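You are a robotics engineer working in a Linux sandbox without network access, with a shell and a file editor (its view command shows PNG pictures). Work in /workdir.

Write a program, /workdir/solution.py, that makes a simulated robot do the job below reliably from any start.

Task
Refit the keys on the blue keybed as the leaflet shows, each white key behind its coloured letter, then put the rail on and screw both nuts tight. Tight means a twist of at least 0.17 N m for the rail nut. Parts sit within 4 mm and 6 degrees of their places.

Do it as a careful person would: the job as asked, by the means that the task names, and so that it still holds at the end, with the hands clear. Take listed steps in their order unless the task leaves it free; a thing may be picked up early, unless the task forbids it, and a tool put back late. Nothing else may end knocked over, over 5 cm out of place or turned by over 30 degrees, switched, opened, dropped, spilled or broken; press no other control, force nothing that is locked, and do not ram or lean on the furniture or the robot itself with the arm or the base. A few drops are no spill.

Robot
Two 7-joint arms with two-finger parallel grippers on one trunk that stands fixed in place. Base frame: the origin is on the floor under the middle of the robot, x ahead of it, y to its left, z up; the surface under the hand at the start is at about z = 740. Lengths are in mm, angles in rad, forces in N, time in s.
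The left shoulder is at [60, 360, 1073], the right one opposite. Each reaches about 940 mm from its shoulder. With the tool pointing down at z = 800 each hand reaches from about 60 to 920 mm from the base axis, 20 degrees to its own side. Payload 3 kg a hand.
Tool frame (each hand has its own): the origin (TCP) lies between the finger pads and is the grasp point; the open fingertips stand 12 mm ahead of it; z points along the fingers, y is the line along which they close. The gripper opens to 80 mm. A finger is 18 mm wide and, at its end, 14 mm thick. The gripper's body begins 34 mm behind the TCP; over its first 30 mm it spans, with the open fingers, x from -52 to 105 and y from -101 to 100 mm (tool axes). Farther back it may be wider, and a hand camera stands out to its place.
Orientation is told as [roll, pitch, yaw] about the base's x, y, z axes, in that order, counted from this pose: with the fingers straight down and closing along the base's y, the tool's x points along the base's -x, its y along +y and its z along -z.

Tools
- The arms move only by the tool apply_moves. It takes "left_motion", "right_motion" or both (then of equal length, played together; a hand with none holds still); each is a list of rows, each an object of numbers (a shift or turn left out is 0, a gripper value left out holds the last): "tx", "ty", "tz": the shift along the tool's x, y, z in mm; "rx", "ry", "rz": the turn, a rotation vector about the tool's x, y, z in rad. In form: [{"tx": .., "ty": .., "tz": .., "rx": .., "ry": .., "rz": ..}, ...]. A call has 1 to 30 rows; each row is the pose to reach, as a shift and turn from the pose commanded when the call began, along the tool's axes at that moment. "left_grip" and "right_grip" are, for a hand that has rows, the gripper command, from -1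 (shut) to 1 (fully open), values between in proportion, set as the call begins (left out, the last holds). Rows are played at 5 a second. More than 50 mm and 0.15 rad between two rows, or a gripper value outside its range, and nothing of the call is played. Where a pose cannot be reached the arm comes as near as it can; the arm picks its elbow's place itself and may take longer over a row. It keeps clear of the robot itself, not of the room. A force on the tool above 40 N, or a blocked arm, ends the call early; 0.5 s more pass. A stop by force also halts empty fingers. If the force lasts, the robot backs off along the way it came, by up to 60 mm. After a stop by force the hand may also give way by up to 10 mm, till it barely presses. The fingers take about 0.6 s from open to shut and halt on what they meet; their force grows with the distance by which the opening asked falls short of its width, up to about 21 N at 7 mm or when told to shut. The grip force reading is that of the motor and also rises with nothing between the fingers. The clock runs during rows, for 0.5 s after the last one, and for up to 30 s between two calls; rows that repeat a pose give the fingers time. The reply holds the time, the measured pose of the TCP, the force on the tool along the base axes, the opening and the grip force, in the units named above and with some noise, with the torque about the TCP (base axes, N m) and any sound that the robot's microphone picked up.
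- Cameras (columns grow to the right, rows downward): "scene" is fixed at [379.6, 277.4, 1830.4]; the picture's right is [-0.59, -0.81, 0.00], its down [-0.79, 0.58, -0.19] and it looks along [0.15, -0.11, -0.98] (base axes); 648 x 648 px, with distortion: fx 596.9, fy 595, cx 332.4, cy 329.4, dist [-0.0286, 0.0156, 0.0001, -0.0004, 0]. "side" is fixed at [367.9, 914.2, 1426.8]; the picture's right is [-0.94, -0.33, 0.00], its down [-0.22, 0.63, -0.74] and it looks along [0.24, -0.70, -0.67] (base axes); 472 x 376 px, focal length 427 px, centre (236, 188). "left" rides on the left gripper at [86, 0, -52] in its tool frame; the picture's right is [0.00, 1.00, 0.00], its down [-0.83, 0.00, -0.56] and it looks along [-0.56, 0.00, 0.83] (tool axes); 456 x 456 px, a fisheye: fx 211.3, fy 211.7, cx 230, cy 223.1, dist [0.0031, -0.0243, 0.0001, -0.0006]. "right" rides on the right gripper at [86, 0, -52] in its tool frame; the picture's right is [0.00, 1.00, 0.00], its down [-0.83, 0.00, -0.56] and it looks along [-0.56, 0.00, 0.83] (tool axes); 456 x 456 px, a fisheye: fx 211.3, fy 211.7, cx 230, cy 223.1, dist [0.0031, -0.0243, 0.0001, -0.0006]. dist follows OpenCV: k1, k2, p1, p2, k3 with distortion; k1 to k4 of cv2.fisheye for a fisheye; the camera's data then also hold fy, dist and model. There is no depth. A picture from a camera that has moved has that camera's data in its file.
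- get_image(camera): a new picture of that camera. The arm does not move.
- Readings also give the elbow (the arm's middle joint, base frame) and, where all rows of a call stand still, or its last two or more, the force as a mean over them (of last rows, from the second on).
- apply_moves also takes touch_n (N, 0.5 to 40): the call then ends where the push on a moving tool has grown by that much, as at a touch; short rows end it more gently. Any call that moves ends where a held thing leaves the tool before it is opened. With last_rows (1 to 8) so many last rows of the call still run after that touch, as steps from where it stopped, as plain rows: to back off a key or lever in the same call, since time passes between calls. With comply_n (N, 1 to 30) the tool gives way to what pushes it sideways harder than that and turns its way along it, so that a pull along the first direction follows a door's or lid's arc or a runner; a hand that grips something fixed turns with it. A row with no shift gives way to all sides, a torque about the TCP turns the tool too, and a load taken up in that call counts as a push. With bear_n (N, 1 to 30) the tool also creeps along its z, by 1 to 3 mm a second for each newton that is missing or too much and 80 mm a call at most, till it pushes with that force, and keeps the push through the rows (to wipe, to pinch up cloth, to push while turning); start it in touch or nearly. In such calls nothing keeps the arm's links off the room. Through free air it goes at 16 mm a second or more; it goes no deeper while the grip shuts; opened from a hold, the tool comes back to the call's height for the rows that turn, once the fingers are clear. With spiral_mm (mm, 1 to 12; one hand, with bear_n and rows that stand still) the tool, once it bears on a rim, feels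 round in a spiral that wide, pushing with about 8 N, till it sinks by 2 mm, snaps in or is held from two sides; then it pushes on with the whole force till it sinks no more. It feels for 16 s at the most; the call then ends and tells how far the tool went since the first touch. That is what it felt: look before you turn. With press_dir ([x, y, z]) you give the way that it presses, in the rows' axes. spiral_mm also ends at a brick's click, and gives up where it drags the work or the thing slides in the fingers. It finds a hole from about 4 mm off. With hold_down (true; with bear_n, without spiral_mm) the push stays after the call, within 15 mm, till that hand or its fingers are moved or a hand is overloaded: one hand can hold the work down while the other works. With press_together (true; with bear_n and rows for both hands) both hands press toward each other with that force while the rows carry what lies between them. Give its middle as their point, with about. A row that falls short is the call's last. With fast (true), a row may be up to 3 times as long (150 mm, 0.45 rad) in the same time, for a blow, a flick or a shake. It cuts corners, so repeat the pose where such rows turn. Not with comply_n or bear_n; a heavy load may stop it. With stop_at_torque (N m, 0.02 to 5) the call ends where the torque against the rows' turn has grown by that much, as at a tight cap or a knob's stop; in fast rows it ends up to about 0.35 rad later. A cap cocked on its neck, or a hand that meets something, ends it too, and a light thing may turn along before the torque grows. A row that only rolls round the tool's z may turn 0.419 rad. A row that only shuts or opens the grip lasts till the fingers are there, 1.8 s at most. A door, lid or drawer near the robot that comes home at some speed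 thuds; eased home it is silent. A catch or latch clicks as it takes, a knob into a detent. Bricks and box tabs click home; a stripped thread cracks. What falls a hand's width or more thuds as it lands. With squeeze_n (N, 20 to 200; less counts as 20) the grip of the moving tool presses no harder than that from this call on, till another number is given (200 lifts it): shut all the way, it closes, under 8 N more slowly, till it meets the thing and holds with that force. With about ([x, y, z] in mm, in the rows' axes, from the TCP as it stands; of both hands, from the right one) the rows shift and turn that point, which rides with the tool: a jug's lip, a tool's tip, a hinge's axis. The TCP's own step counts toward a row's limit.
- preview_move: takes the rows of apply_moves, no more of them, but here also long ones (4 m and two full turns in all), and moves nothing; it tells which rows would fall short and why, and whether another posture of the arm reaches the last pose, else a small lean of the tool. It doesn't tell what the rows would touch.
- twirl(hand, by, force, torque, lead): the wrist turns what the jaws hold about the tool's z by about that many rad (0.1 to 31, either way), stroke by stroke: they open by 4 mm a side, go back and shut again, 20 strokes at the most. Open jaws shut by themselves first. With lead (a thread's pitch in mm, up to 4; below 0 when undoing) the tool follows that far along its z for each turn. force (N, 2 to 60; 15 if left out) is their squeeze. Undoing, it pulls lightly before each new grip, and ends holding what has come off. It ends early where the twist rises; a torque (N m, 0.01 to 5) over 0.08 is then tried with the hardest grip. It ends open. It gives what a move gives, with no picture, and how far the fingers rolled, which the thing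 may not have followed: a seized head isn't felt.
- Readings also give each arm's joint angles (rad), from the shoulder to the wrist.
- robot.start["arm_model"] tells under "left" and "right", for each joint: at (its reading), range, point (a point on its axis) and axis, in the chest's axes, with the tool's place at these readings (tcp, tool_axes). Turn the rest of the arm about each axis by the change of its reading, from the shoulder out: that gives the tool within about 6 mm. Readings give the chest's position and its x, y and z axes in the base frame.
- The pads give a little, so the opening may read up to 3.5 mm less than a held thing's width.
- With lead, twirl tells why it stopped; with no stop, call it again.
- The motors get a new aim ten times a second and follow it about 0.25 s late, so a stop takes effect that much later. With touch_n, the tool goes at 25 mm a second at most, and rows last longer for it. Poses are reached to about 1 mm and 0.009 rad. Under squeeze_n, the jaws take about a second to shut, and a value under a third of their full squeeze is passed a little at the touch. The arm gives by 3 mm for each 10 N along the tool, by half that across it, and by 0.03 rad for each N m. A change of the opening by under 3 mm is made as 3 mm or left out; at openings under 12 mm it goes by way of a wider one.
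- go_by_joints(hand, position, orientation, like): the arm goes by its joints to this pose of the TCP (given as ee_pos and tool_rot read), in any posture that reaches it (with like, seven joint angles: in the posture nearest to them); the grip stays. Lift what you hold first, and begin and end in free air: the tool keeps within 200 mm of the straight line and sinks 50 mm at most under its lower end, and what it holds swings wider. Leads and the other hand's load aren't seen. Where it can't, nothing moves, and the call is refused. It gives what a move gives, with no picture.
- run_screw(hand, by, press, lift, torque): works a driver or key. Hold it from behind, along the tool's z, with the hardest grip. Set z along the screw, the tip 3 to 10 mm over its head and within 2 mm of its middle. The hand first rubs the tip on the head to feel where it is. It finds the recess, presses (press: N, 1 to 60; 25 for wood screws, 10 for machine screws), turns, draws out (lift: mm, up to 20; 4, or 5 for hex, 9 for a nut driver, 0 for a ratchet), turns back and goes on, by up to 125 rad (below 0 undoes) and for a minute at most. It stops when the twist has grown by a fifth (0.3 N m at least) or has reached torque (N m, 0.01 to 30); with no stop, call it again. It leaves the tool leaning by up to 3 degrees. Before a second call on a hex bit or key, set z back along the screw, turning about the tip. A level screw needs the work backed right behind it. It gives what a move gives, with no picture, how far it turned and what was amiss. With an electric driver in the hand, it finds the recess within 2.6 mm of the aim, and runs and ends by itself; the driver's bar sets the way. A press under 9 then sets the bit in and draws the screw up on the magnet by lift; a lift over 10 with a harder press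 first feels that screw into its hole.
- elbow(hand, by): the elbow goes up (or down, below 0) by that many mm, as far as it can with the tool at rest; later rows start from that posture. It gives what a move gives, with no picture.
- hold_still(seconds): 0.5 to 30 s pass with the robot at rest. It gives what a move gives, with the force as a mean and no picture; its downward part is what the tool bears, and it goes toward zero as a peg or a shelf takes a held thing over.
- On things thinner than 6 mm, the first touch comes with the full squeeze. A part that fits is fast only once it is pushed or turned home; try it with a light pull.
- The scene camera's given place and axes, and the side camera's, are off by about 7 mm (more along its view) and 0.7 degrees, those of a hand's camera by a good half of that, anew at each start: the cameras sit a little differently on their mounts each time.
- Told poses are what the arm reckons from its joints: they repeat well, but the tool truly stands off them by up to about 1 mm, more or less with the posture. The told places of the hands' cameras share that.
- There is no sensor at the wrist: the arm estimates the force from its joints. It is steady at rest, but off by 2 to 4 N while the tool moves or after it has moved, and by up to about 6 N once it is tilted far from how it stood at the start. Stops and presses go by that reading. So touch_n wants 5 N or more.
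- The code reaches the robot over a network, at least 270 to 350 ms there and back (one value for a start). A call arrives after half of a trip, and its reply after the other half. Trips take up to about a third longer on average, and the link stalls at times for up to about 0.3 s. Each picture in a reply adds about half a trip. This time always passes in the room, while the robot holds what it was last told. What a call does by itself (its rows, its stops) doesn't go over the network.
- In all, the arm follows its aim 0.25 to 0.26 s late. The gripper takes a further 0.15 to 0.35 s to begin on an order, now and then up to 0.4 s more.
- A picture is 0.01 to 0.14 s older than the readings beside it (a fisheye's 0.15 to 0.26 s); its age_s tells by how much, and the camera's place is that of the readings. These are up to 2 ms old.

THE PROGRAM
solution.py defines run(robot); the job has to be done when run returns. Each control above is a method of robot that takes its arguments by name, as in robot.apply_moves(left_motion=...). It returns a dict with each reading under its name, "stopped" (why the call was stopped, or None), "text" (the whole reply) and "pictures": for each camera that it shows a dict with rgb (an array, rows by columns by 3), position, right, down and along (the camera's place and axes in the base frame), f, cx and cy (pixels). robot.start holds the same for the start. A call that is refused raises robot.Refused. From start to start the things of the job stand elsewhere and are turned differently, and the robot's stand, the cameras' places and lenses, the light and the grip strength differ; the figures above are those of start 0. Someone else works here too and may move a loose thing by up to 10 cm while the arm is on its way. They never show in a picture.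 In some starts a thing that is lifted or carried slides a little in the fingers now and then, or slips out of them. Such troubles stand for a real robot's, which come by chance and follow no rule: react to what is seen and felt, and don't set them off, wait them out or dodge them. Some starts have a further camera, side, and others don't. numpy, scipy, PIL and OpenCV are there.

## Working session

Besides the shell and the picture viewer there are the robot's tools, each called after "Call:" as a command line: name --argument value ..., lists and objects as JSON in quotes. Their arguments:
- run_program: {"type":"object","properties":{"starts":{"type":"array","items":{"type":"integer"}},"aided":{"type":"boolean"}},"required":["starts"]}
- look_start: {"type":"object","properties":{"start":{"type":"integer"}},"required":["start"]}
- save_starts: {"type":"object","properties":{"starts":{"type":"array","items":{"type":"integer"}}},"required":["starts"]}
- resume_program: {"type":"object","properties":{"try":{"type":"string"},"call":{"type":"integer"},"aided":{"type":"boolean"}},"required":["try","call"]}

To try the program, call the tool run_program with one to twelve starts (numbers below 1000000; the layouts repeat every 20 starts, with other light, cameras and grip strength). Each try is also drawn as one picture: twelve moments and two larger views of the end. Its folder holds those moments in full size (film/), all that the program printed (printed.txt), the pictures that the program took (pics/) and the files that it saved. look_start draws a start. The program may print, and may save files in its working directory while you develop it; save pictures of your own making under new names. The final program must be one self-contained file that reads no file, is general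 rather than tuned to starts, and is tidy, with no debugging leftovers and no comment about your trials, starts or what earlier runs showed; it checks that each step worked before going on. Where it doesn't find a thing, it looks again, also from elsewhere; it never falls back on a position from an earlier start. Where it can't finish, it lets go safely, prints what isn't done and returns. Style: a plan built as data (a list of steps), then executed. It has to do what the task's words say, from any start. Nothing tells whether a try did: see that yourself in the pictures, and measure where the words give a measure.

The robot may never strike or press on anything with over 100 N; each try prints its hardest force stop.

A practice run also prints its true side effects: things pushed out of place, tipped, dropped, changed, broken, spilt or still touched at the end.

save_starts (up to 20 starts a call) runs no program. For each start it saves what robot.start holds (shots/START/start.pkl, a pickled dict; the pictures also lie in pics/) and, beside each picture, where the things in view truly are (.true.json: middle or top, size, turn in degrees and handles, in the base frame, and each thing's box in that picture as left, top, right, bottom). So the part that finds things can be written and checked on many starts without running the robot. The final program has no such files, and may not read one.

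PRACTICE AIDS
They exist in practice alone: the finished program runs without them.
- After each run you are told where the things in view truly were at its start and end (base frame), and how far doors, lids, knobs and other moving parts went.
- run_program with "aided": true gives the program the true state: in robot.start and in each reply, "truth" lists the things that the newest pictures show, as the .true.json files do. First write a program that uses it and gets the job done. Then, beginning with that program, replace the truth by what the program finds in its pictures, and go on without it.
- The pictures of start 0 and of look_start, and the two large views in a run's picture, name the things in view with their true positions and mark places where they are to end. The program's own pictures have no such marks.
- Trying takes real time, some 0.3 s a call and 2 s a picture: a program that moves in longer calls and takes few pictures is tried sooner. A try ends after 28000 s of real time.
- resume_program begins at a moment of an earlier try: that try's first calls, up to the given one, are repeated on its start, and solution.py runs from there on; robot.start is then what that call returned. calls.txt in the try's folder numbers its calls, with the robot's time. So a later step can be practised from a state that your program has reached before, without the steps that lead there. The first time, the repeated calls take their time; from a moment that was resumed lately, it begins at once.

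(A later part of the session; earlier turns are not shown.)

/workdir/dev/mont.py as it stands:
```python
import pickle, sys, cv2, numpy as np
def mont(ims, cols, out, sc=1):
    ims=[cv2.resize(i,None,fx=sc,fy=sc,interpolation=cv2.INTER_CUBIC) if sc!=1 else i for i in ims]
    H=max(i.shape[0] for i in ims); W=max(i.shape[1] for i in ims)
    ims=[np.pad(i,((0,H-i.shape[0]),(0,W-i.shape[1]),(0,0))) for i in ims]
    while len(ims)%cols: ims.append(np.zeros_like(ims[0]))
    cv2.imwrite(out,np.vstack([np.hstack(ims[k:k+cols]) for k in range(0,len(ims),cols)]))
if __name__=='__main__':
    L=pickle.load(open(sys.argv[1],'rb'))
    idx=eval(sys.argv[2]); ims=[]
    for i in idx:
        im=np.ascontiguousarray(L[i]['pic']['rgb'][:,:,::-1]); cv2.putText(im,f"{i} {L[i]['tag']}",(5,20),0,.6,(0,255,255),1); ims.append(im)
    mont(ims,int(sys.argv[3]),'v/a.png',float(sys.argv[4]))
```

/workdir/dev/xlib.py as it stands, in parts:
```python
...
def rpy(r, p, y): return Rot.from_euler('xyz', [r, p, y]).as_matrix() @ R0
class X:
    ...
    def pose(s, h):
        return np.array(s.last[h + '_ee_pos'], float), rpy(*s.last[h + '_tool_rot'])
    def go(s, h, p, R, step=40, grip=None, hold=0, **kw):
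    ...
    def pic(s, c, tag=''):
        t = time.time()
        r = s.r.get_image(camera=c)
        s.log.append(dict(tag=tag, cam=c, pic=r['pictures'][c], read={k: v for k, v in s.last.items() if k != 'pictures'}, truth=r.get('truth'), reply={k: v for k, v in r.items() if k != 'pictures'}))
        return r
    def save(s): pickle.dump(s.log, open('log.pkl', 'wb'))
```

Call:
run_program --starts '[19]' --aided true

```text
start 19: the program ran to its end; ended at 144 s after 106 calls; force stops 0; side effects: none; picture: runs/004_start19/film.png
truly, at the start (base frame, mm): blue keybed middle [601.0, 149.0, 781.0], turned -97.0 degrees; red dot key middle [514.0, -130.0, 759.0], turned -91.0 degrees; black key middle [546.0, 520.0, 764.0], turned -90.0 degrees; orange dot key middle [520.0, 473.0, 759.0], turned -90.0 degrees; black key middle [540.0, -84.0, 764.0], turned -91.0 degrees; yellow dot key middle [520.0, 332.0, 759.0], turned -90.0 degrees; green dot key middle [500.0, -286.0, 759.0], turned -113.0 degrees; black key middle [546.0, 379.0, 764.0], turned -90.0 degrees; teal dot key middle [520.0, 567.0, 759.0], turned -90.0 degrees; black key middle [538.0, -225.0, 764.0], turned -91.0 degrees; blue dot key middle [515.0, -36.0, 759.0], turned -91.0 degrees; black key middle [674.0, -101.0, 764.0], turned -1.0 degrees; purple dot key middle [513.0, -177.0, 759.0], turned -91.0 degrees; pink dot key middle [520.0, 426.0, 759.0], turned -90.0 degrees; key rail middle [680.0, 450.0, 763.0], turned -90.0 degrees; rail nut middle [672.0, -217.0, 756.0], turned -91.0 degrees
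truly, at the end (base frame, mm): blue keybed middle [601.0, 149.0, 781.0], turned -97.0 degrees; red dot key middle [514.0, -130.0, 759.0], turned -91.0 degrees; black key middle [546.0, 520.0, 764.0], turned -90.0 degrees; orange dot key middle [616.0, 206.0, 777.0], turned -97.0 degrees; black key middle [540.0, -84.0, 764.0], turned -91.0 degrees; yellow dot key middle [612.0, 183.0, 777.0], turned -97.0 degrees; green dot key middle [500.0, -286.0, 759.0], turned -113.0 degrees; black key middle [639.0, 190.0, 782.0], turned -97.0 degrees; teal dot key middle [520.0, 567.0, 759.0], turned -90.0 degrees; black key middle [538.0, -225.0, 764.0], turned -91.0 degrees; blue dot key middle [515.0, -36.0, 759.0], turned -91.0 degrees; black key middle [674.0, -101.0, 764.0], turned -1.0 degrees; purple dot key middle [513.0, -177.0, 759.0], turned -91.0 degrees; pink dot key middle [520.0, 426.0, 759.0], turned -90.0 degrees; key rail middle [682.0, 138.0, 805.0], turned -97.0 degrees; rail nut middle [671.0, -211.0, 756.0], turned -93.0 degrees
ft go [680. 450. 900.] err [-0.9  0.5 -0.8] [-0.     0.002  0.003] F [-1.0, -0.6, 0.2] w 31.6 23.3 None [] t 107.7 1.6
left go [681.9 138.8 860.5] err [ 0.4 -0.2  0. ] [-0.004  0.     0.001] F [-1.7, 0.6, 0.3] w 31.6 23.0 None [] t 110.2 3.1
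left go [681.9 138.8 840.5] err [0.1 0.8 0.3] [-0.005  0.001  0.001] F [-2.0, 0.1, 0.8] w 31.6 23.2 None [] t 112.1 1.9
left go [681.7 138.1 840.5] err [0.7 0.6 0.1] [-0.005  0.001  0.001] F [-2.2, 0.1, 0.6] w 31.6 23.1 None [] t 113.4 1.1
left go [681.7 138.1 810.5] err [0.6 0.6 0.7] [-0.004  0.     0.001] F [-0.9, 0.0, 2.8] w 31.6 23.4 None [] t 116.8 3.5
left go [681.7 138.1 810.5] err [ 0.4  0.7 -0.5] [-0.004  0.     0.001] F [-0.8, 1.0, 1.1] w 50.5 0.1 None [] t 119.4 2.4
chest axes: [[1.0, 0.0, 0.0], [0.0, 1.0, 0.0], [0.0, 0.0, 1.0]]
left go [681.9 138.8 860.5] err [0.2 0.9 0.2] [-0.004  0.     0.001] F [-1.1, -0.7, 0.1] w 50.5 0.1 None [] t 120.6 0.7
left go [600. 400. 950.] err [-0.3  0.7  0.1] [ 0.003 -0.002 -0.004] F [-0.7, -1.5, 1.8] w 50.5 0.1 None [] t 124.6 2.4
right go [ 672. -217.  900.] err [-0.4  0.4  0. ] [ 0.    -0.002  0.005] F [0.3, -1.5, 1.8] w 79.9 0.1 None [] t 126.7 1.9
right go [ 672. -217.  834.] err [-0.1  0.1  0.4] [ 0.    -0.005  0.005] F [0.1, -0.7, 2.0] w 45.1 0.1 None [] t 128.4 1.1
right go [ 672. -217.  789.] err [0.1 0.4 0.4] [0.    0.    0.003] F [1.2, -1.9, 3.4] w 45.1 0.0 None [] t 129.7 0.8
right go [ 672. -217.  764.] err [-0.2  0.1 -0.4] [0.    0.    0.003] F [-1.1, -1.3, 0.9] w 45.1 0.0 None [] t 131.6 1.0
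right go [ 672. -217.  764.] err [-0.1  0.1 -0.2] [0.    0.    0.003] F [-1.0, -1.6, 0.7] w 23.8 22.8 None [] t 133.7 2.9
right go [ 672. -217.  834.] err [-0.2  0.2 -0.5] [0.    0.    0.003] F [-0.3, 0.6, -0.4] w 0.0 16.3 stopped in row 3 (right hand): the held thing left the tool; the commanded pose is now the measured one [] t 135.7 2.2
right go [ 672. -217.  900.] err [ 0.1  0.4 -0.7] [0.    0.    0.003] F [0.8, -0.1, 2.4] w 0.0 15.9 None [] t 137.5 0.9
right go [668.5  31.7 870. ] err [-0.4 -0.4  0.1] [-0.004 -0.     0.001] F [-1.4, -2.1, 0.6] w 0.0 16.3 None [] t 139.7 1.7
right go [668.5  31.7 842. ] err [-0.2  0.5  0.2] [ 0.    -0.002  0.003] F [-2.0, -0.8, 0.6] w 0.0 15.9 None [] t 141.3 0.9
right go [668.5  31.7 832. ] err [-0.2  0.3  3.5] [0.    0.    0.003] F [-0.9, -0.9, 0.4] w 0.0 16.1 stopped in row 4 (right hand): the force on the tool changed by as much as was asked; the commanded pose now lies on the row's line, as far along as the tool got [] t 143.7 1.7
```

```bash
cd /workdir; head -48 runs/004_start19/printed.txt | cut -c1-170 | grep -v chest | sed -n '2,7p;14,48p'; python3 -c "
import pickle
print([(i,l['tag']) for i,l in enumerate(pickle.load(open('runs/004_start19/log.pkl','rb')))])"; python3 dev/mont.py runs/004_start19/log.pkl "[1,3,4,6,7,8,13,14,15,17,20,22]" 4 1
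```

```text
left go [515. 473. 842.] err [-0.5 -0.2  0.6] [-0.002  0.002 -0.004] F [-1.0, -0.3, 1.9] w 25.9 0.1 None [] t 3.8 1.6
left go [515. 473. 797.] err [-0.3  0.3  0.1] [ 0.     0.002 -0.002] F [-1.2, 0.5, 1.3] w 25.9 0.0 None [] t 5.0 0.7
left go [515. 473. 772.] err [-0.4 -0.1  0.2] [ 0.     0.002 -0.002] F [-1.2, 0.1, 0.6] w 25.9 0.0 None [] t 7.0 1.0
left go [515. 473. 772.] err [-0.4 -0.2  0. ] [ 0.     0.002 -0.002] F [-1.2, 0.2, 0.4] w 12.4 23.3 None [] t 9.1 2.6
left go [515. 473. 842.] err [-0.5 -0.2  0.2] [ 0.     0.002 -0.002] F [-1.1, -0.4, 0.5] w 12.4 22.9 None [] t 11.1 2.2
left go [515. 300. 900.] err [-0.6  0.1  0.4] [ 0.001  0.002 -0.002] F [-0.7, 0.6, 0.9] w 12.4 23.5 None [] t 13.4 2.3
left go [609.8 207.  849.5] err [ 0.3 -0.1  0.3] [-0.002 -0.002  0.002] F [-1.9, -1.0, 1.5] w 12.4 23.2 None [] t 30.6 2.0
left go [609.8 207.  813.5] err [-0.1  0.6 -0.3] [0.    0.    0.004] F [-2.0, -0.8, 0.9] w 12.4 22.4 None [] t 32.9 1.7
left go [609.8 206.5 813.5] err [ 0.4  0.  -0.3] [0.    0.    0.004] F [-2.0, -0.7, 1.4] w 12.4 23.1 None [] t 34.2 0.9
left go [609.8 206.5 799.5] err [0.5 0.2 0.1] [0.    0.    0.004] F [-2.7, -0.1, -0.4] w 12.4 23.0 None [] t 36.8 2.0
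left go [609.8 206.5 799.5] err [0.5 0.2 0.1] [0.    0.    0.004] F [-2.8, -0.1, 0.0] w 20.5 0.1 None [] t 39.2 1.6
left go [609.8 207.  849.5] err [ 0.2  0.2 -0.1] [0.    0.    0.004] F [-1.7, -1.4, -0.1] w 20.5 0.0 None [] t 41.2 1.3
left go [515. 332. 850.] err [-0.1 -0.6 -0.2] [-0.002 -0.004  0.004] F [-0.3, -0.8, 0.8] w 20.5 0.1 None [] t 43.3 1.3
left go [515.  327.3 842. ] err [-0.3 -0.2  0.4] [ 0.002 -0.002  0.003] F [-2.4, -0.3, 1.7] w 26.5 0.0 None [] t 45.6 1.3
left go [515.  327.3 797. ] err [-0.2 -0.6  0.3] [0.002 0.    0.003] F [-1.1, 0.6, 1.2] w 26.5 0.1 None [] t 46.9 0.9
left go [515.  327.3 772. ] err [-0.2 -0.2  0.2] [0.002 0.    0.003] F [-1.3, -0.9, 1.0] w 26.5 0.0 None [] t 48.9 1.0
left go [515.  327.3 772. ] err [-0.2 -0.1  0.2] [ 0.002 -0.002  0.003] F [-1.3, -0.9, 1.0] w 12.4 23.1 None [] t 50.9 2.1
left go [515.  327.3 842. ] err [-0.4  0.2 -0.1] [0.002 0.    0.003] F [-0.5, -0.4, -0.4] w 12.4 23.0 None [] t 52.9 2.2
left go [515. 332. 850.] err [0.3 0.5 0.4] [0.002 0.    0.003] F [-2.1, 0.3, -0.3] w 12.4 22.7 None [] t 54.5 1.6
left go [606.3 179.1 849.5] err [ 0.1 -0.1  0.4] [ 0.     0.002 -0.002] F [-0.7, -0.3, 0.5] w 12.4 23.3 None [] t 56.3 1.9
left go [606.3 179.1 813.5] err [0.4 0.  0.1] [-0.002  0.002  0.   ] F [-0.4, 0.1, 1.3] w 12.4 23.1 None [] t 58.7 2.5
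left go [605.8 179.  813.5] err [0.9 0.2 0.2] [-0.002  0.002  0.   ] F [-0.4, 0.1, 1.4] w 12.4 23.5 None [] t 60.0 1.7
left go [605.8 179.  799.5] err [0.9 0.3 0.2] [-0.002  0.002  0.   ] F [-1.6, -0.5, 0.1] w 12.4 22.9 None [] t 62.5 2.4
left go [605.8 179.  799.5] err [1.  0.3 0.3] [-0.002  0.002  0.   ] F [-1.6, -0.6, 0.5] w 20.5 0.1 None [] t 65.1 1.7
left go [606.3 179.1 849.5] err [ 0.1  0.5 -0.1] [-0.002  0.002  0.   ] F [-1.0, -0.1, 0.7] w 20.5 0.0 None [] t 66.4 1.2
left go [515. 332. 860.] err [-0.3  0.6 -0.1] [ 0.    -0.004  0.   ] F [-0.3, 0.1, 0.9] w 20.5 0.0 None [] t 68.8 1.1
left go [536. 379. 853.] err [0.  0.5 0.6] [ 0.002 -0.002  0.   ] F [-2.6, -0.1, 1.0] w 26.5 0.2 None [] t 70.5 1.2
left go [536. 379. 808.] err [0.3 0.1 0.4] [ 0.002 -0.002  0.   ] F [-1.8, -0.5, 0.9] w 26.5 0.1 None [] t 71.8 1.2
left go [536. 379. 783.] err [-0.3  0.2  0.3] [ 0.002 -0.002  0.   ] F [-1.7, 0.9, 1.5] w 26.5 0.0 None [] t 73.8 1.0
left go [536. 379. 783.] err [-0.3  0.4  0. ] [ 0.002 -0.002  0.   ] F [-1.7, 0.9, 1.5] w 10.5 23.3 None [] t 75.6 1.8
left go [536. 379. 853.] err [-0.5  0.2 -0.7] [0.002 0.    0.   ] F [-1.2, 0.6, 0.0] w 10.5 23.1 None [] t 77.6 1.6
left go [536. 379. 860.] err [-0.6  0.4  0.3] [ 0.002 -0.002  0.   ] F [-1.3, -0.5, 0.6] w 10.5 23.2 None [] t 79.2 1.2
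left go [628.9 190.5 860. ] err [ 0.2  0.4 -0.2] [0.    0.002 0.005] F [-1.5, 1.3, 1.2] w 10.5 23.2 None [] t 81.2 2.1
left go [628.9 190.5 824. ] err [0.6 0.1 0. ] [0.    0.002 0.005] F [-1.9, 0.3, 0.6] w 10.5 23.3 None [] t 83.6 1.9
left go [628.2 190.3 824. ] err [ 0.5 -0.1  0.2] [0.    0.002 0.005] F [-2.0, 0.1, 0.3] w 10.5 22.8 None [] t 84.9 1.1
left go [628.2 190.3 810. ] err [ 0.2  0.5 -0.4] [0.    0.002 0.005] F [-1.3, -0.2, 0.3] w 10.5 23.1 None [] t 87.4 2.2
left go [628.2 190.3 810. ] err [ 0.2  0.5 -0.3] [0.    0.002 0.005] F [-1.3, -0.6, 0.6] w 20.5 0.0 None [] t 90.0 1.8
left go [628.9 190.5 860. ] err [-0.2  0.4 -0.7] [0.    0.002 0.005] F [-1.7, -1.0, -0.1] w 20.5 0.1 None [] t 91.3 0.8
[(0, 'pre'), (1, 'held'), (2, 'lifted'), (3, 'under'), (4, 'under'), (5, 'high'), (6, 'hover'), (7, 'down'), (8, 'after'), (9, 'pre'), (10, 'held'), (11, 'lifted'), (12, 'high'), (13, 'hover'), (14, 'down'), (15, 'after'), (16, 'pre'), (17, 'held'), (18, 'lifted'), (19, 'high'), (20, 'hover'), (21, 'down'), (22, 'after'), (23, 'pre'), (24, 'held'), (25, 'lifted'), (26, 'high'), (27, 'hover'), (28, 'down'), (29, 'after'), (30, 'pre'), (31, 'held'), (32, 'lifted'), (33, 'nut'), (34, 'nut'), (35, 'nut')]
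```

View /workdir/v/a.png

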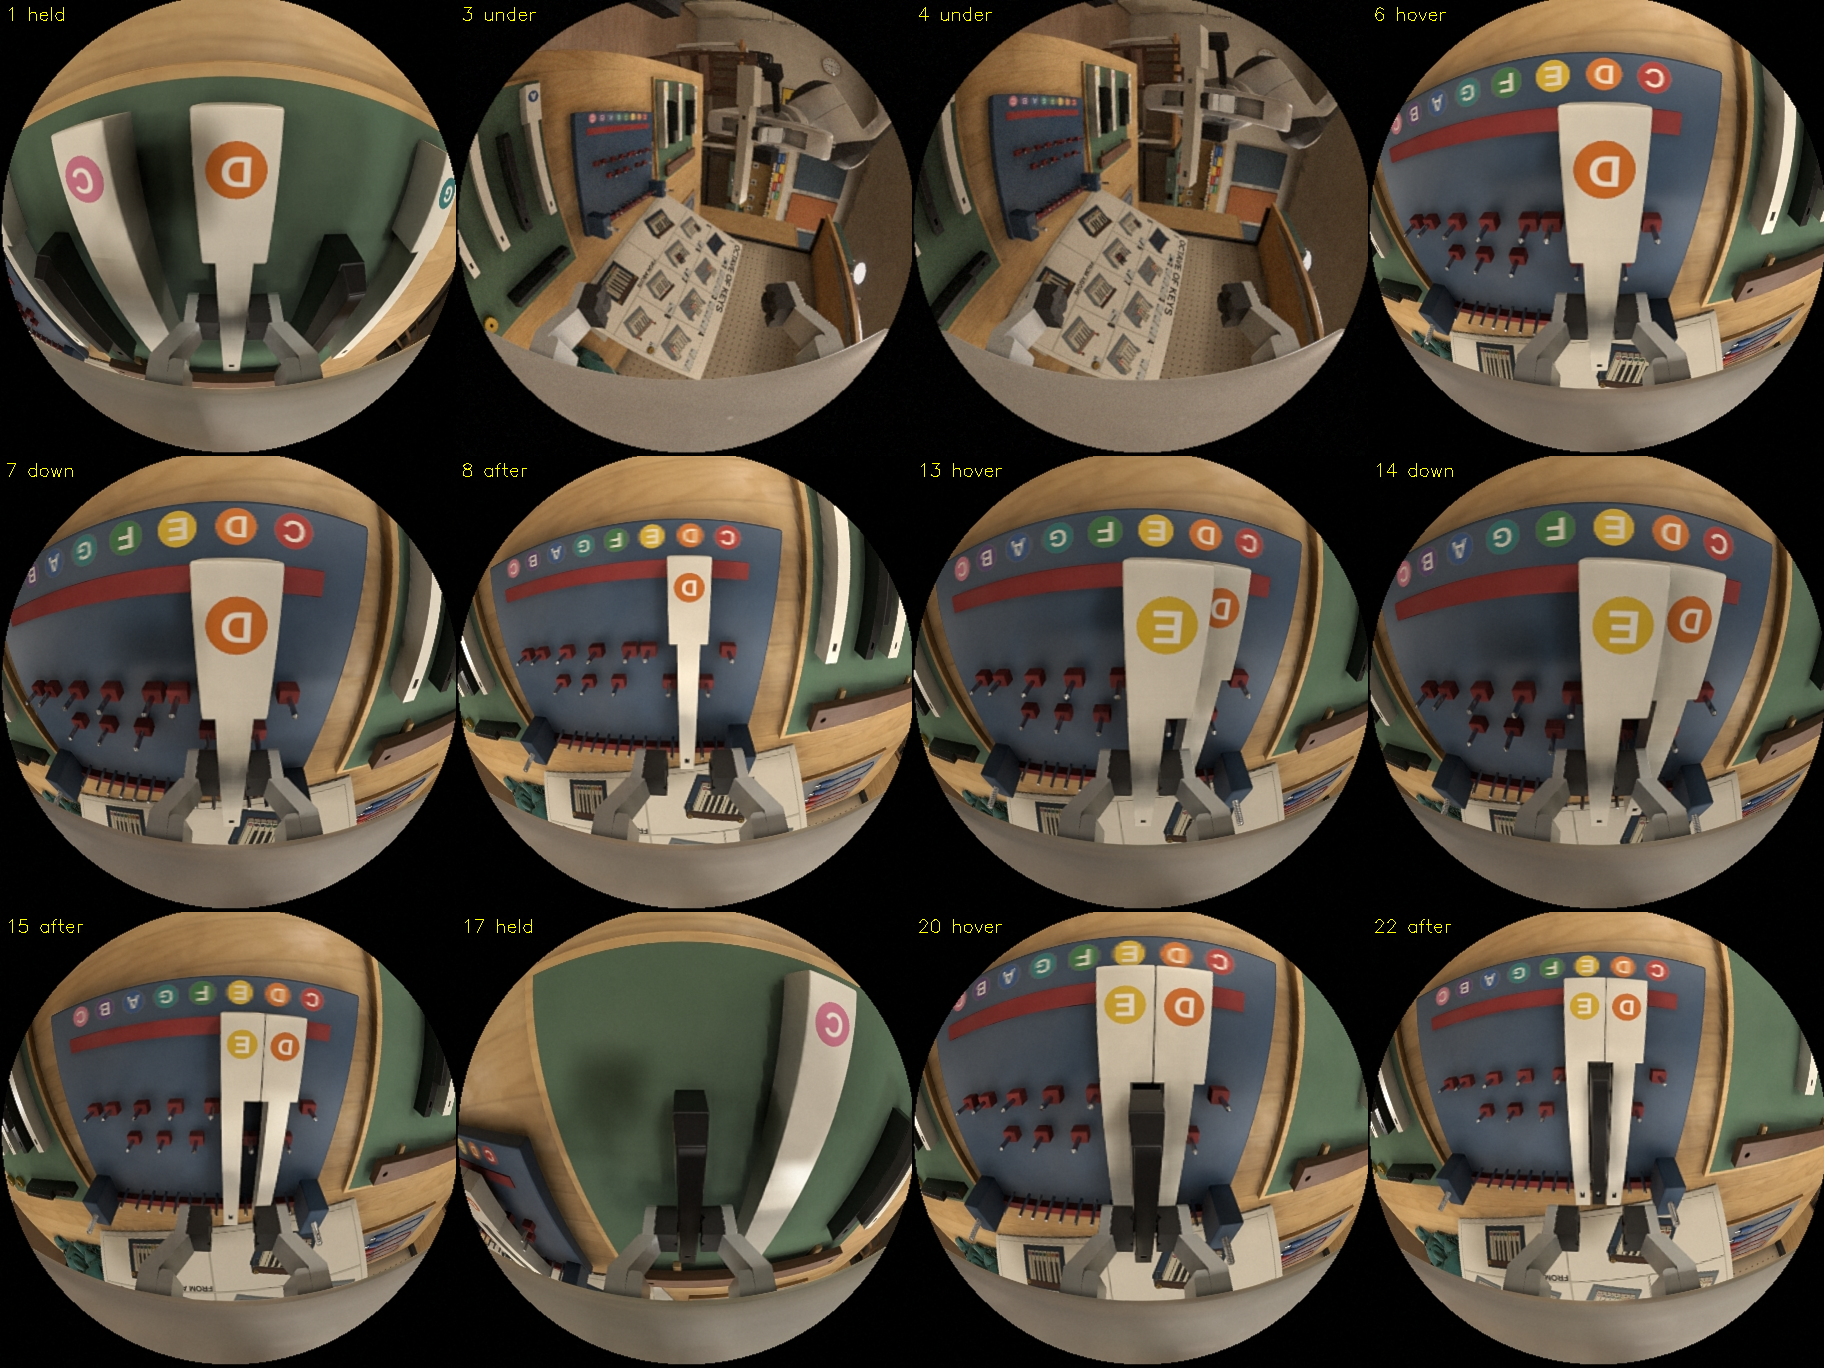

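```bash
cd /workdir; python3 - <<'EOF'
import sys; sys.path.insert(0,'dev')
from geo import *; from mont import mont
L=pickle.load(open('runs/004_start19/log.pkl','rb'))
I=lambda i:np.ascontiguousarray(L[i]['pic']['rgb'][:,:,::-1])
up=lambda im,s:cv2.resize(im,None,fx=s,fy=s,interpolation=cv2.INTER_CUBIC)
ims=[I(24),I(27),I(29),I(30),I(31),I(34),up(I(4)[10:200,210:400],2.4),up(I(31)[250:390,160:300],3.25)]
mont(ims,4,'v/a.png')
EOF
tail -22 runs/004_start19/calls.txt | head -14
```

```text
85 116.8 s apply_moves
86 117.1 s get_image
87 119.4 s apply_moves
88 120.6 s apply_moves
89 121.0 s get_image
90 124.6 s apply_moves
91 126.7 s apply_moves
92 128.4 s apply_moves
93 129.7 s apply_moves
94 130.0 s get_image
95 131.6 s apply_moves
96 133.7 s apply_moves
97 134.0 s get_image
98 135.7 s apply_moves
```

View /workdir/v/a.png

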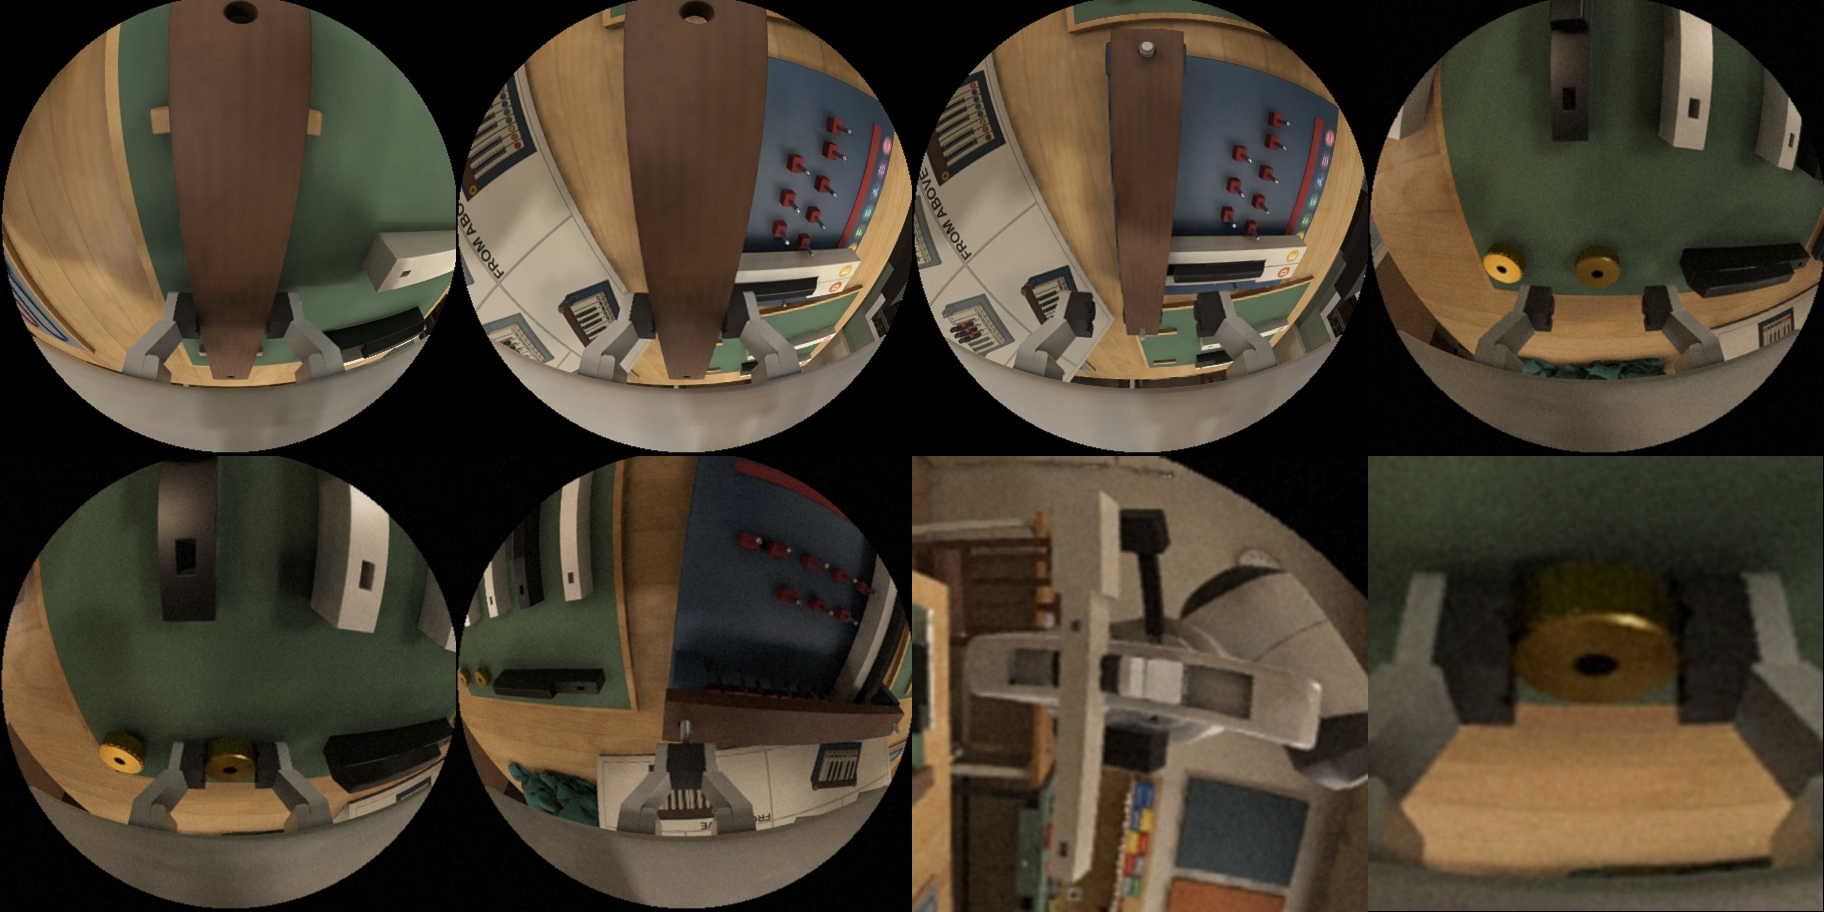

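```bash
cd /workdir; cat dev/xlib.py > solution.py; cat >> solution.py <<'EOF'
def run(robot):
    x = X(robot)
    yaw = np.radians(-97.12); B = np.array([600.5, 149.0, 740]); RB = Rot.from_euler('z', yaw).as_matrix()
    def bed(a, b, c): return B + RB @ np.array([a, b, c])
    Rd = rpy(0, 0, 0); h = 'right'
    g = lambda w: w / 40 - 1
    for k in range(3):
        x.go(h, [672, -217, 860], Rd, grip=g(45))
        r = x.pic(h, 'look'); N = [t for t in r['truth'] if 'nut' in t['name']]; print(N)
        p = np.array(N[0]['centre']) + [0, 0, 8]
        x.go(h, p + [0, 0, 20], Rd); x.go(h, p, Rd, step=10); x.go(h, p, Rd, grip=-1, hold=3)
        if not x.go(h, p + [0, 0, 110], Rd, step=25)['stopped']: break
    x.go(h, bed(108, 82, 130), Rd); x.pic(h, 'nut')
    x.go(h, bed(108, 82, 102), Rd, hold=1); x.pic(h, 'nut')
    x.go(h, bed(108, 82, 92), Rd, step=3, touch_n=5); x.pic(h, 'nut')
    def show(r):
        print([l for l in r['text'].split('\n') if not l.startswith(('left', 'chest', 'right_elbow'))]); x.last = r; x.cmd[h] = x.pose(h)
    show(robot.apply_moves(right_motion=[{}] * 3, bear_n=6, spiral_mm=3))
    x.pic(h, 'nut')
    for k in range(6):
        show(robot.twirl(hand=h, by=[3, 6.3, 12.6, 31, 31, 31][k], force=20, torque=0.22, lead=1.0))
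        r = x.pic(h, 'tw'); print([t for t in r['truth'] if 'nut' in t['name']])
    x.go(h, bed(108, 82, 150), Rd); x.pic(h, 'nut')
    x.save()
EOF
```

```text
(no output)
```

Call:
resume_program --try "004_start19" --call 91 --aided true

```text
start 19: the program ran to its end; ended at 392 s after 34 calls; force stops 0; side effects: none; picture: runs/005_start19/film.png
truly, at the start (base frame, mm): blue keybed middle [601.0, 149.0, 781.0], turned -97.0 degrees; red dot key middle [514.0, -130.0, 759.0], turned -91.0 degrees; black key middle [546.0, 520.0, 764.0], turned -90.0 degrees; orange dot key middle [520.0, 473.0, 759.0], turned -90.0 degrees; black key middle [540.0, -84.0, 764.0], turned -91.0 degrees; yellow dot key middle [520.0, 332.0, 759.0], turned -90.0 degrees; green dot key middle [500.0, -286.0, 759.0], turned -113.0 degrees; black key middle [546.0, 379.0, 764.0], turned -90.0 degrees; teal dot key middle [520.0, 567.0, 759.0], turned -90.0 degrees; black key middle [538.0, -225.0, 764.0], turned -91.0 degrees; blue dot key middle [515.0, -36.0, 759.0], turned -91.0 degrees; black key middle [674.0, -101.0, 764.0], turned -1.0 degrees; purple dot key middle [513.0, -177.0, 759.0], turned -91.0 degrees; pink dot key middle [520.0, 426.0, 759.0], turned -90.0 degrees; key rail middle [680.0, 450.0, 763.0], turned -90.0 degrees; rail nut middle [672.0, -217.0, 756.0], turned -91.0 degrees
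truly, at the end (base frame, mm): blue keybed middle [600.0, 148.0, 781.0], turned -97.0 degrees; red dot key middle [514.0, -130.0, 759.0], turned -91.0 degrees; black key middle [546.0, 520.0, 764.0], turned -90.0 degrees; orange dot key middle [616.0, 205.0, 777.0], turned -97.0 degrees; black key middle [540.0, -84.0, 764.0], turned -91.0 degrees; yellow dot key middle [612.0, 182.0, 777.0], turned -97.0 degrees; green dot key middle [500.0, -286.0, 759.0], turned -113.0 degrees; black key middle [639.0, 188.0, 782.0], turned -97.0 degrees; teal dot key middle [520.0, 567.0, 759.0], turned -90.0 degrees; black key middle [538.0, -225.0, 764.0], turned -91.0 degrees; blue dot key middle [515.0, -36.0, 759.0], turned -91.0 degrees; black key middle [674.0, -101.0, 764.0], turned -1.0 degrees; purple dot key middle [513.0, -177.0, 759.0], turned -91.0 degrees; pink dot key middle [520.0, 426.0, 759.0], turned -90.0 degrees; key rail middle [682.0, 137.0, 805.0], turned -97.0 degrees; rail nut middle [668.0, 31.0, 818.0], turned -123.0 degrees
 3']
[{'name': 'rail nut', 'centre': [668.0, 31.0, 822.0], 'size': [24.0, 24.0, 14.0], 'yaw': 74.0, 'tilt': 0, 'foot_top_z': [815.0, 829.0]}]
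['clock: 251.3', 'right_ee_pos: [668.9, 30.7, 829.7]', 'right_tool_rot: [0.014, 0.002, -0.953]', 'right_force: [-1.7, 0.9, 0.5]', 'right_mean force: [-2.03, 0.98, 0.29]', 'right_torque: [-0.06, -0.09, 0.04]', 'right_width: 37.3', 'right_finger_force: 0.0', 'right_joint angles: [0.67, 0.834, -0.127, 1.456, 0.129, 0.846, 1.454]', 'fingers rolled: 12.601', 'strokes: 5']
[{'name': 'rail nut', 'centre': [668.0, 31.0, 820.0], 'size': [24.0, 24.0, 14.0], 'yaw': 67.0, 'tilt': 0, 'foot_top_z': [813.0, 827.0]}]
['clock: 321.3', 'right_ee_pos: [669.0, 30.7, 827.6]', 'right_tool_rot: [0.011, -0.011, -0.192]', 'right_force: [-0.5, 0.5, -1.7]', 'right_mean force: [-0.58, 0.49, -1.65]', 'right_torque: [-0.02, -0.1, -0.01]', 'right_width: 36.5', 'right_finger_force: 0.0', 'right_joint angles: [0.564, 0.834, 0.009, 1.456, -0.009, 0.836, 0.768]', 'fingers rolled: 15.638', 'strokes: 7', 'stopped: the twist at the wrist rose to the torque asked for']
[{'name': 'rail nut', 'centre': [669.0, 31.0, 818.0], 'size': [24.0, 24.0, 14.0], 'yaw': -121.0, 'tilt': 0, 'foot_top_z': [811.0, 825.0]}]
['clock: 360.0', 'right_ee_pos: [668.9, 30.4, 827.8]', 'right_tool_rot: [-0.011, -0.01, 1.366]', 'right_force: [-0.3, -1.0, -0.1]', 'right_mean force: [-0.21, -1.01, -0.12]', 'right_torque: [0.12, -0.13, -0.03]', 'right_width: 35.4', 'right_finger_force: 0.1', 'right_joint angles: [0.344, 0.859, 0.29, 1.45, -0.288, 0.859, -0.642]', 'fingers rolled: 4.992', 'strokes: 4', 'stopped: the twist at the wrist rose to the torque asked for']
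[{'name': 'rail nut', 'centre': [669.0, 31.0, 818.0], 'size': [24.0, 24.0, 14.0], 'yaw': -122.0, 'tilt': 0, 'foot_top_z': [811.0, 825.0]}]
['clock: 387.5', 'right_ee_pos: [668.5, 30.3, 827.5]', 'right_tool_rot: [-0.007, -0.009, 1.353]', 'right_force: [-1.0, 0.9, 2.0]', 'right_mean force: [-0.91, 1.02, 2.13]', 'right_torque: [-0.05, -0.25, -0.13]', 'right_width: 35.4', 'right_finger_force: 0.0', 'right_joint angles: [0.346, 0.859, 0.286, 1.45, -0.284, 0.862, -0.632]', 'fingers rolled: 3.438', 'strokes: 4', 'stopped: the twist at the wrist rose to the torque asked for']
[{'name': 'rail nut', 'centre': [668.0, 31.0, 818.0], 'size': [24.0, 24.0, 14.0], 'yaw': -123.0, 'tilt': 0, 'foot_top_z': [811.0, 825.0]}]
right go [668.5  31.7 890. ] err [-0.5  0.2 -0.4] [-0.004 -0.005 -0.002] F [0.1, -0.6, 2.2] w 35.4 0.0 None [] t 391.1 2.4
```

```bash
cd /workdir; head -26 runs/005_start19/printed.txt | cut -c1-420; python3 dev/mont.py runs/005_start19/log.pkl "range(-12,0)" 4 1
```

```text
right go [ 672. -217.  860.] err [ 0.4 -0.7  0.1] [-0.003  0.002 -0.005] F [0.3, -1.3, 2.6] w 45.1 0.1 None [] t 128.4 1.3
[{'name': 'rail nut', 'centre': [672.0, -217.0, 756.0], 'size': [24.0, 24.0, 14.0], 'yaw': -91.0, 'tilt': 0, 'foot_top_z': [749.0, 763.0]}]
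right go [ 672. -217.  784.] err [ 0.2 -0.8  0.6] [-0.003  0.002 -0.005] F [-1.0, -0.5, 1.4] w 45.1 0.0 None [] t 130.2 0.8
right go [ 672. -217.  764.] err [-0.1 -0.3 -0.3] [-0.003  0.002 -0.005] F [-0.6, -0.2, 1.3] w 45.1 0.0 None [] t 131.5 0.8
right go [ 672. -217.  764.] err [-0.2 -0.2 -0.2] [-0.003  0.002 -0.005] F [-0.5, -0.1, 0.9] w 23.8 23.5 None [] t 133.5 2.5
right go [ 672. -217.  874.] err [  0.    0.  -23.7] [-0.004 -0.002 -0.003] F [1.2, 0.1, 1.8] w 0.0 16.5 stopped in row 4 (right hand): the held thing left the tool; the commanded pose is now the measured one [] t 135.0 1.7
right go [ 672. -217.  860.] err [0.1 0.  0.4] [-0.003  0.002 -0.005] F [1.1, 2.0, 0.6] w 44.8 0.0 None [] t 136.6 1.1
[{'name': 'rail nut', 'centre': [672.0, -221.0, 756.0], 'size': [24.0, 24.0, 14.0], 'yaw': -92.0, 'tilt': 0, 'foot_top_z': [749.0, 763.0]}]
right go [ 672. -221.  784.] err [0.7 0.  0.7] [-0.003  0.002 -0.005] F [1.2, -1.0, 0.0] w 44.8 0.1 None [] t 138.3 0.9
right go [ 672. -221.  764.] err [ 0.1  0.1 -0.6] [-0.003  0.002 -0.005] F [0.0, -0.1, -0.2] w 44.8 0.1 None [] t 139.6 0.7
right go [ 672. -221.  764.] err [ 0.1  0.2 -0.3] [-0.003  0.002 -0.005] F [0.2, 0.2, 0.1] w 23.8 23.5 None [] t 141.6 3.0
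right go [ 672. -221.  874.] err [ 0.  -0.5 -0.8] [-0.003  0.004 -0.005] F [0.2, -1.1, 0.7] w 23.8 23.6 None [] t 143.5 2.4
right go [668.5  31.7 870. ] err [0.3 0.2 0.6] [ 0.    -0.003  0.   ] F [0.2, -1.9, 2.4] w 23.8 22.7 None [] t 145.7 2.3
right go [668.5  31.7 842. ] err [-0.2  0.1  0.1] [ 0.002 -0.003  0.   ] F [1.0, -1.7, -0.6] w 23.5 23.1 None [] t 147.5 1.3
right go [668.5  31.7 832. ] err [ 0.4 -0.1 -0.2] [ 0.002 -0.002  0.   ] F [-1.9, 0.2, 0.5] w 23.5 23.1 stopped in row 4 (right hand): the force on the tool changed by as much as was asked; the commanded pose now lies on the row's line, as far along as the tool got [] t 150.0 2.4
['clock: 155.8', 'right_ee_pos: [668.0, 31.2, 831.3]', 'right_tool_rot: [0.005, -0.005, 0.019]', 'right_force: [-1.5, 0.5, -0.1]', 'right_mean force: [-2.17, -0.49, 5.25]', 'right_torque: [-0.12, -0.03, 0.05]', 'right_width: 22.7', 'right_finger_force: 23.0', 'right_joint angles: [0.524, 0.829, 0.061, 1.454, -0.059, 0.853, 0.583]', "right joints allow a turn about the tool's z of: [1.92, -4.538]", 'the right tool wen
['clock: 172.7', 'right_ee_pos: [668.9, 31.0, 830.9]', 'right_tool_rot: [0.007, -0.004, -0.892]', 'right_force: [0.0, 0.3, 1.6]', 'right_mean force: [-0.15, 0.55, 1.71]', 'right_torque: [0.13, -0.09, 0.03]', 'right_width: 34.6', 'right_finger_force: 0.0', 'right_joint angles: [0.658, 0.834, -0.108, 1.449, 0.103, 0.857, 1.408]', 'fingers rolled: 3.002', 'strokes: 3']
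[{'name': 'rail nut', 'centre': [668.0, 31.0, 823.0], 'size': [24.0, 24.0, 14.0], 'yaw': 77.0, 'tilt': 0, 'foot_top_z': [816.0, 830.0]}]
['clock: 201.0', 'right_ee_pos: [668.8, 31.2, 830.4]', 'right_tool_rot: [0.01, 0.0, -0.916]', 'right_force: [0.7, -0.1, 1.5]', 'right_mean force: [0.68, -0.25, 1.46]', 'right_torque: [0.13, 0.02, 0.05]', 'right_width: 37.5', 'right_finger_force: 0.1', 'right_joint angles: [0.663, 0.834, -0.117, 1.454, 0.115, 0.85, 1.424]', 'fingers rolled: 6.301', 'strokes: 3']
[{'name': 'rail nut', 'centre': [668.0, 31.0, 822.0], 'size': [24.0, 24.0, 14.0], 'yaw': 74.0, 'tilt': 0, 'foot_top_z': [815.0, 829.0]}]
['clock: 251.3', 'right_ee_pos: [668.9, 30.7, 829.7]', 'right_tool_rot: [0.014, 0.002, -0.953]', 'right_force: [-1.7, 0.9, 0.5]', 'right_mean force: [-2.03, 0.98, 0.29]', 'right_torque: [-0.06, -0.09, 0.04]', 'right_width: 37.3', 'right_finger_force: 0.0', 'right_joint angles: [0.67, 0.834, -0.127, 1.456, 0.129, 0.846, 1.454]', 'fingers rolled: 12.601', 'strokes: 5']
[{'name': 'rail nut', 'centre': [668.0, 31.0, 820.0], 'size': [24.0, 24.0, 14.0], 'yaw': 67.0, 'tilt': 0, 'foot_top_z': [813.0, 827.0]}]
['clock: 321.3', 'right_ee_pos: [669.0, 30.7, 827.6]', 'right_tool_rot: [0.011, -0.011, -0.192]', 'right_force: [-0.5, 0.5, -1.7]', 'right_mean force: [-0.58, 0.49, -1.65]', 'right_torque: [-0.02, -0.1, -0.01]', 'right_width: 36.5', 'right_finger_force: 0.0', 'right_joint angles: [0.564, 0.834, 0.009, 1.456, -0.009, 0.836, 0.768]', 'fingers rolled: 15.638', 'strokes: 7', 'stopped: the twist at the wrist rose to the t
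[{'name': 'rail nut', 'centre': [669.0, 31.0, 818.0], 'size': [24.0, 24.0, 14.0], 'yaw': -121.0, 'tilt': 0, 'foot_top_z': [811.0, 825.0]}]
['clock: 360.0', 'right_ee_pos: [668.9, 30.4, 827.8]', 'right_tool_rot: [-0.011, -0.01, 1.366]', 'right_force: [-0.3, -1.0, -0.1]', 'right_mean force: [-0.21, -1.01, -0.12]', 'right_torque: [0.12, -0.13, -0.03]', 'right_width: 35.4', 'right_finger_force: 0.1', 'right_joint angles: [0.344, 0.859, 0.29, 1.45, -0.288, 0.859, -0.642]', 'fingers rolled: 4.992', 'strokes: 4', 'stopped: the twist at the wrist rose to the to
[{'name': 'rail nut', 'centre': [669.0, 31.0, 818.0], 'size': [24.0, 24.0, 14.0], 'yaw': -122.0, 'tilt': 0, 'foot_top_z': [811.0, 825.0]}]
```

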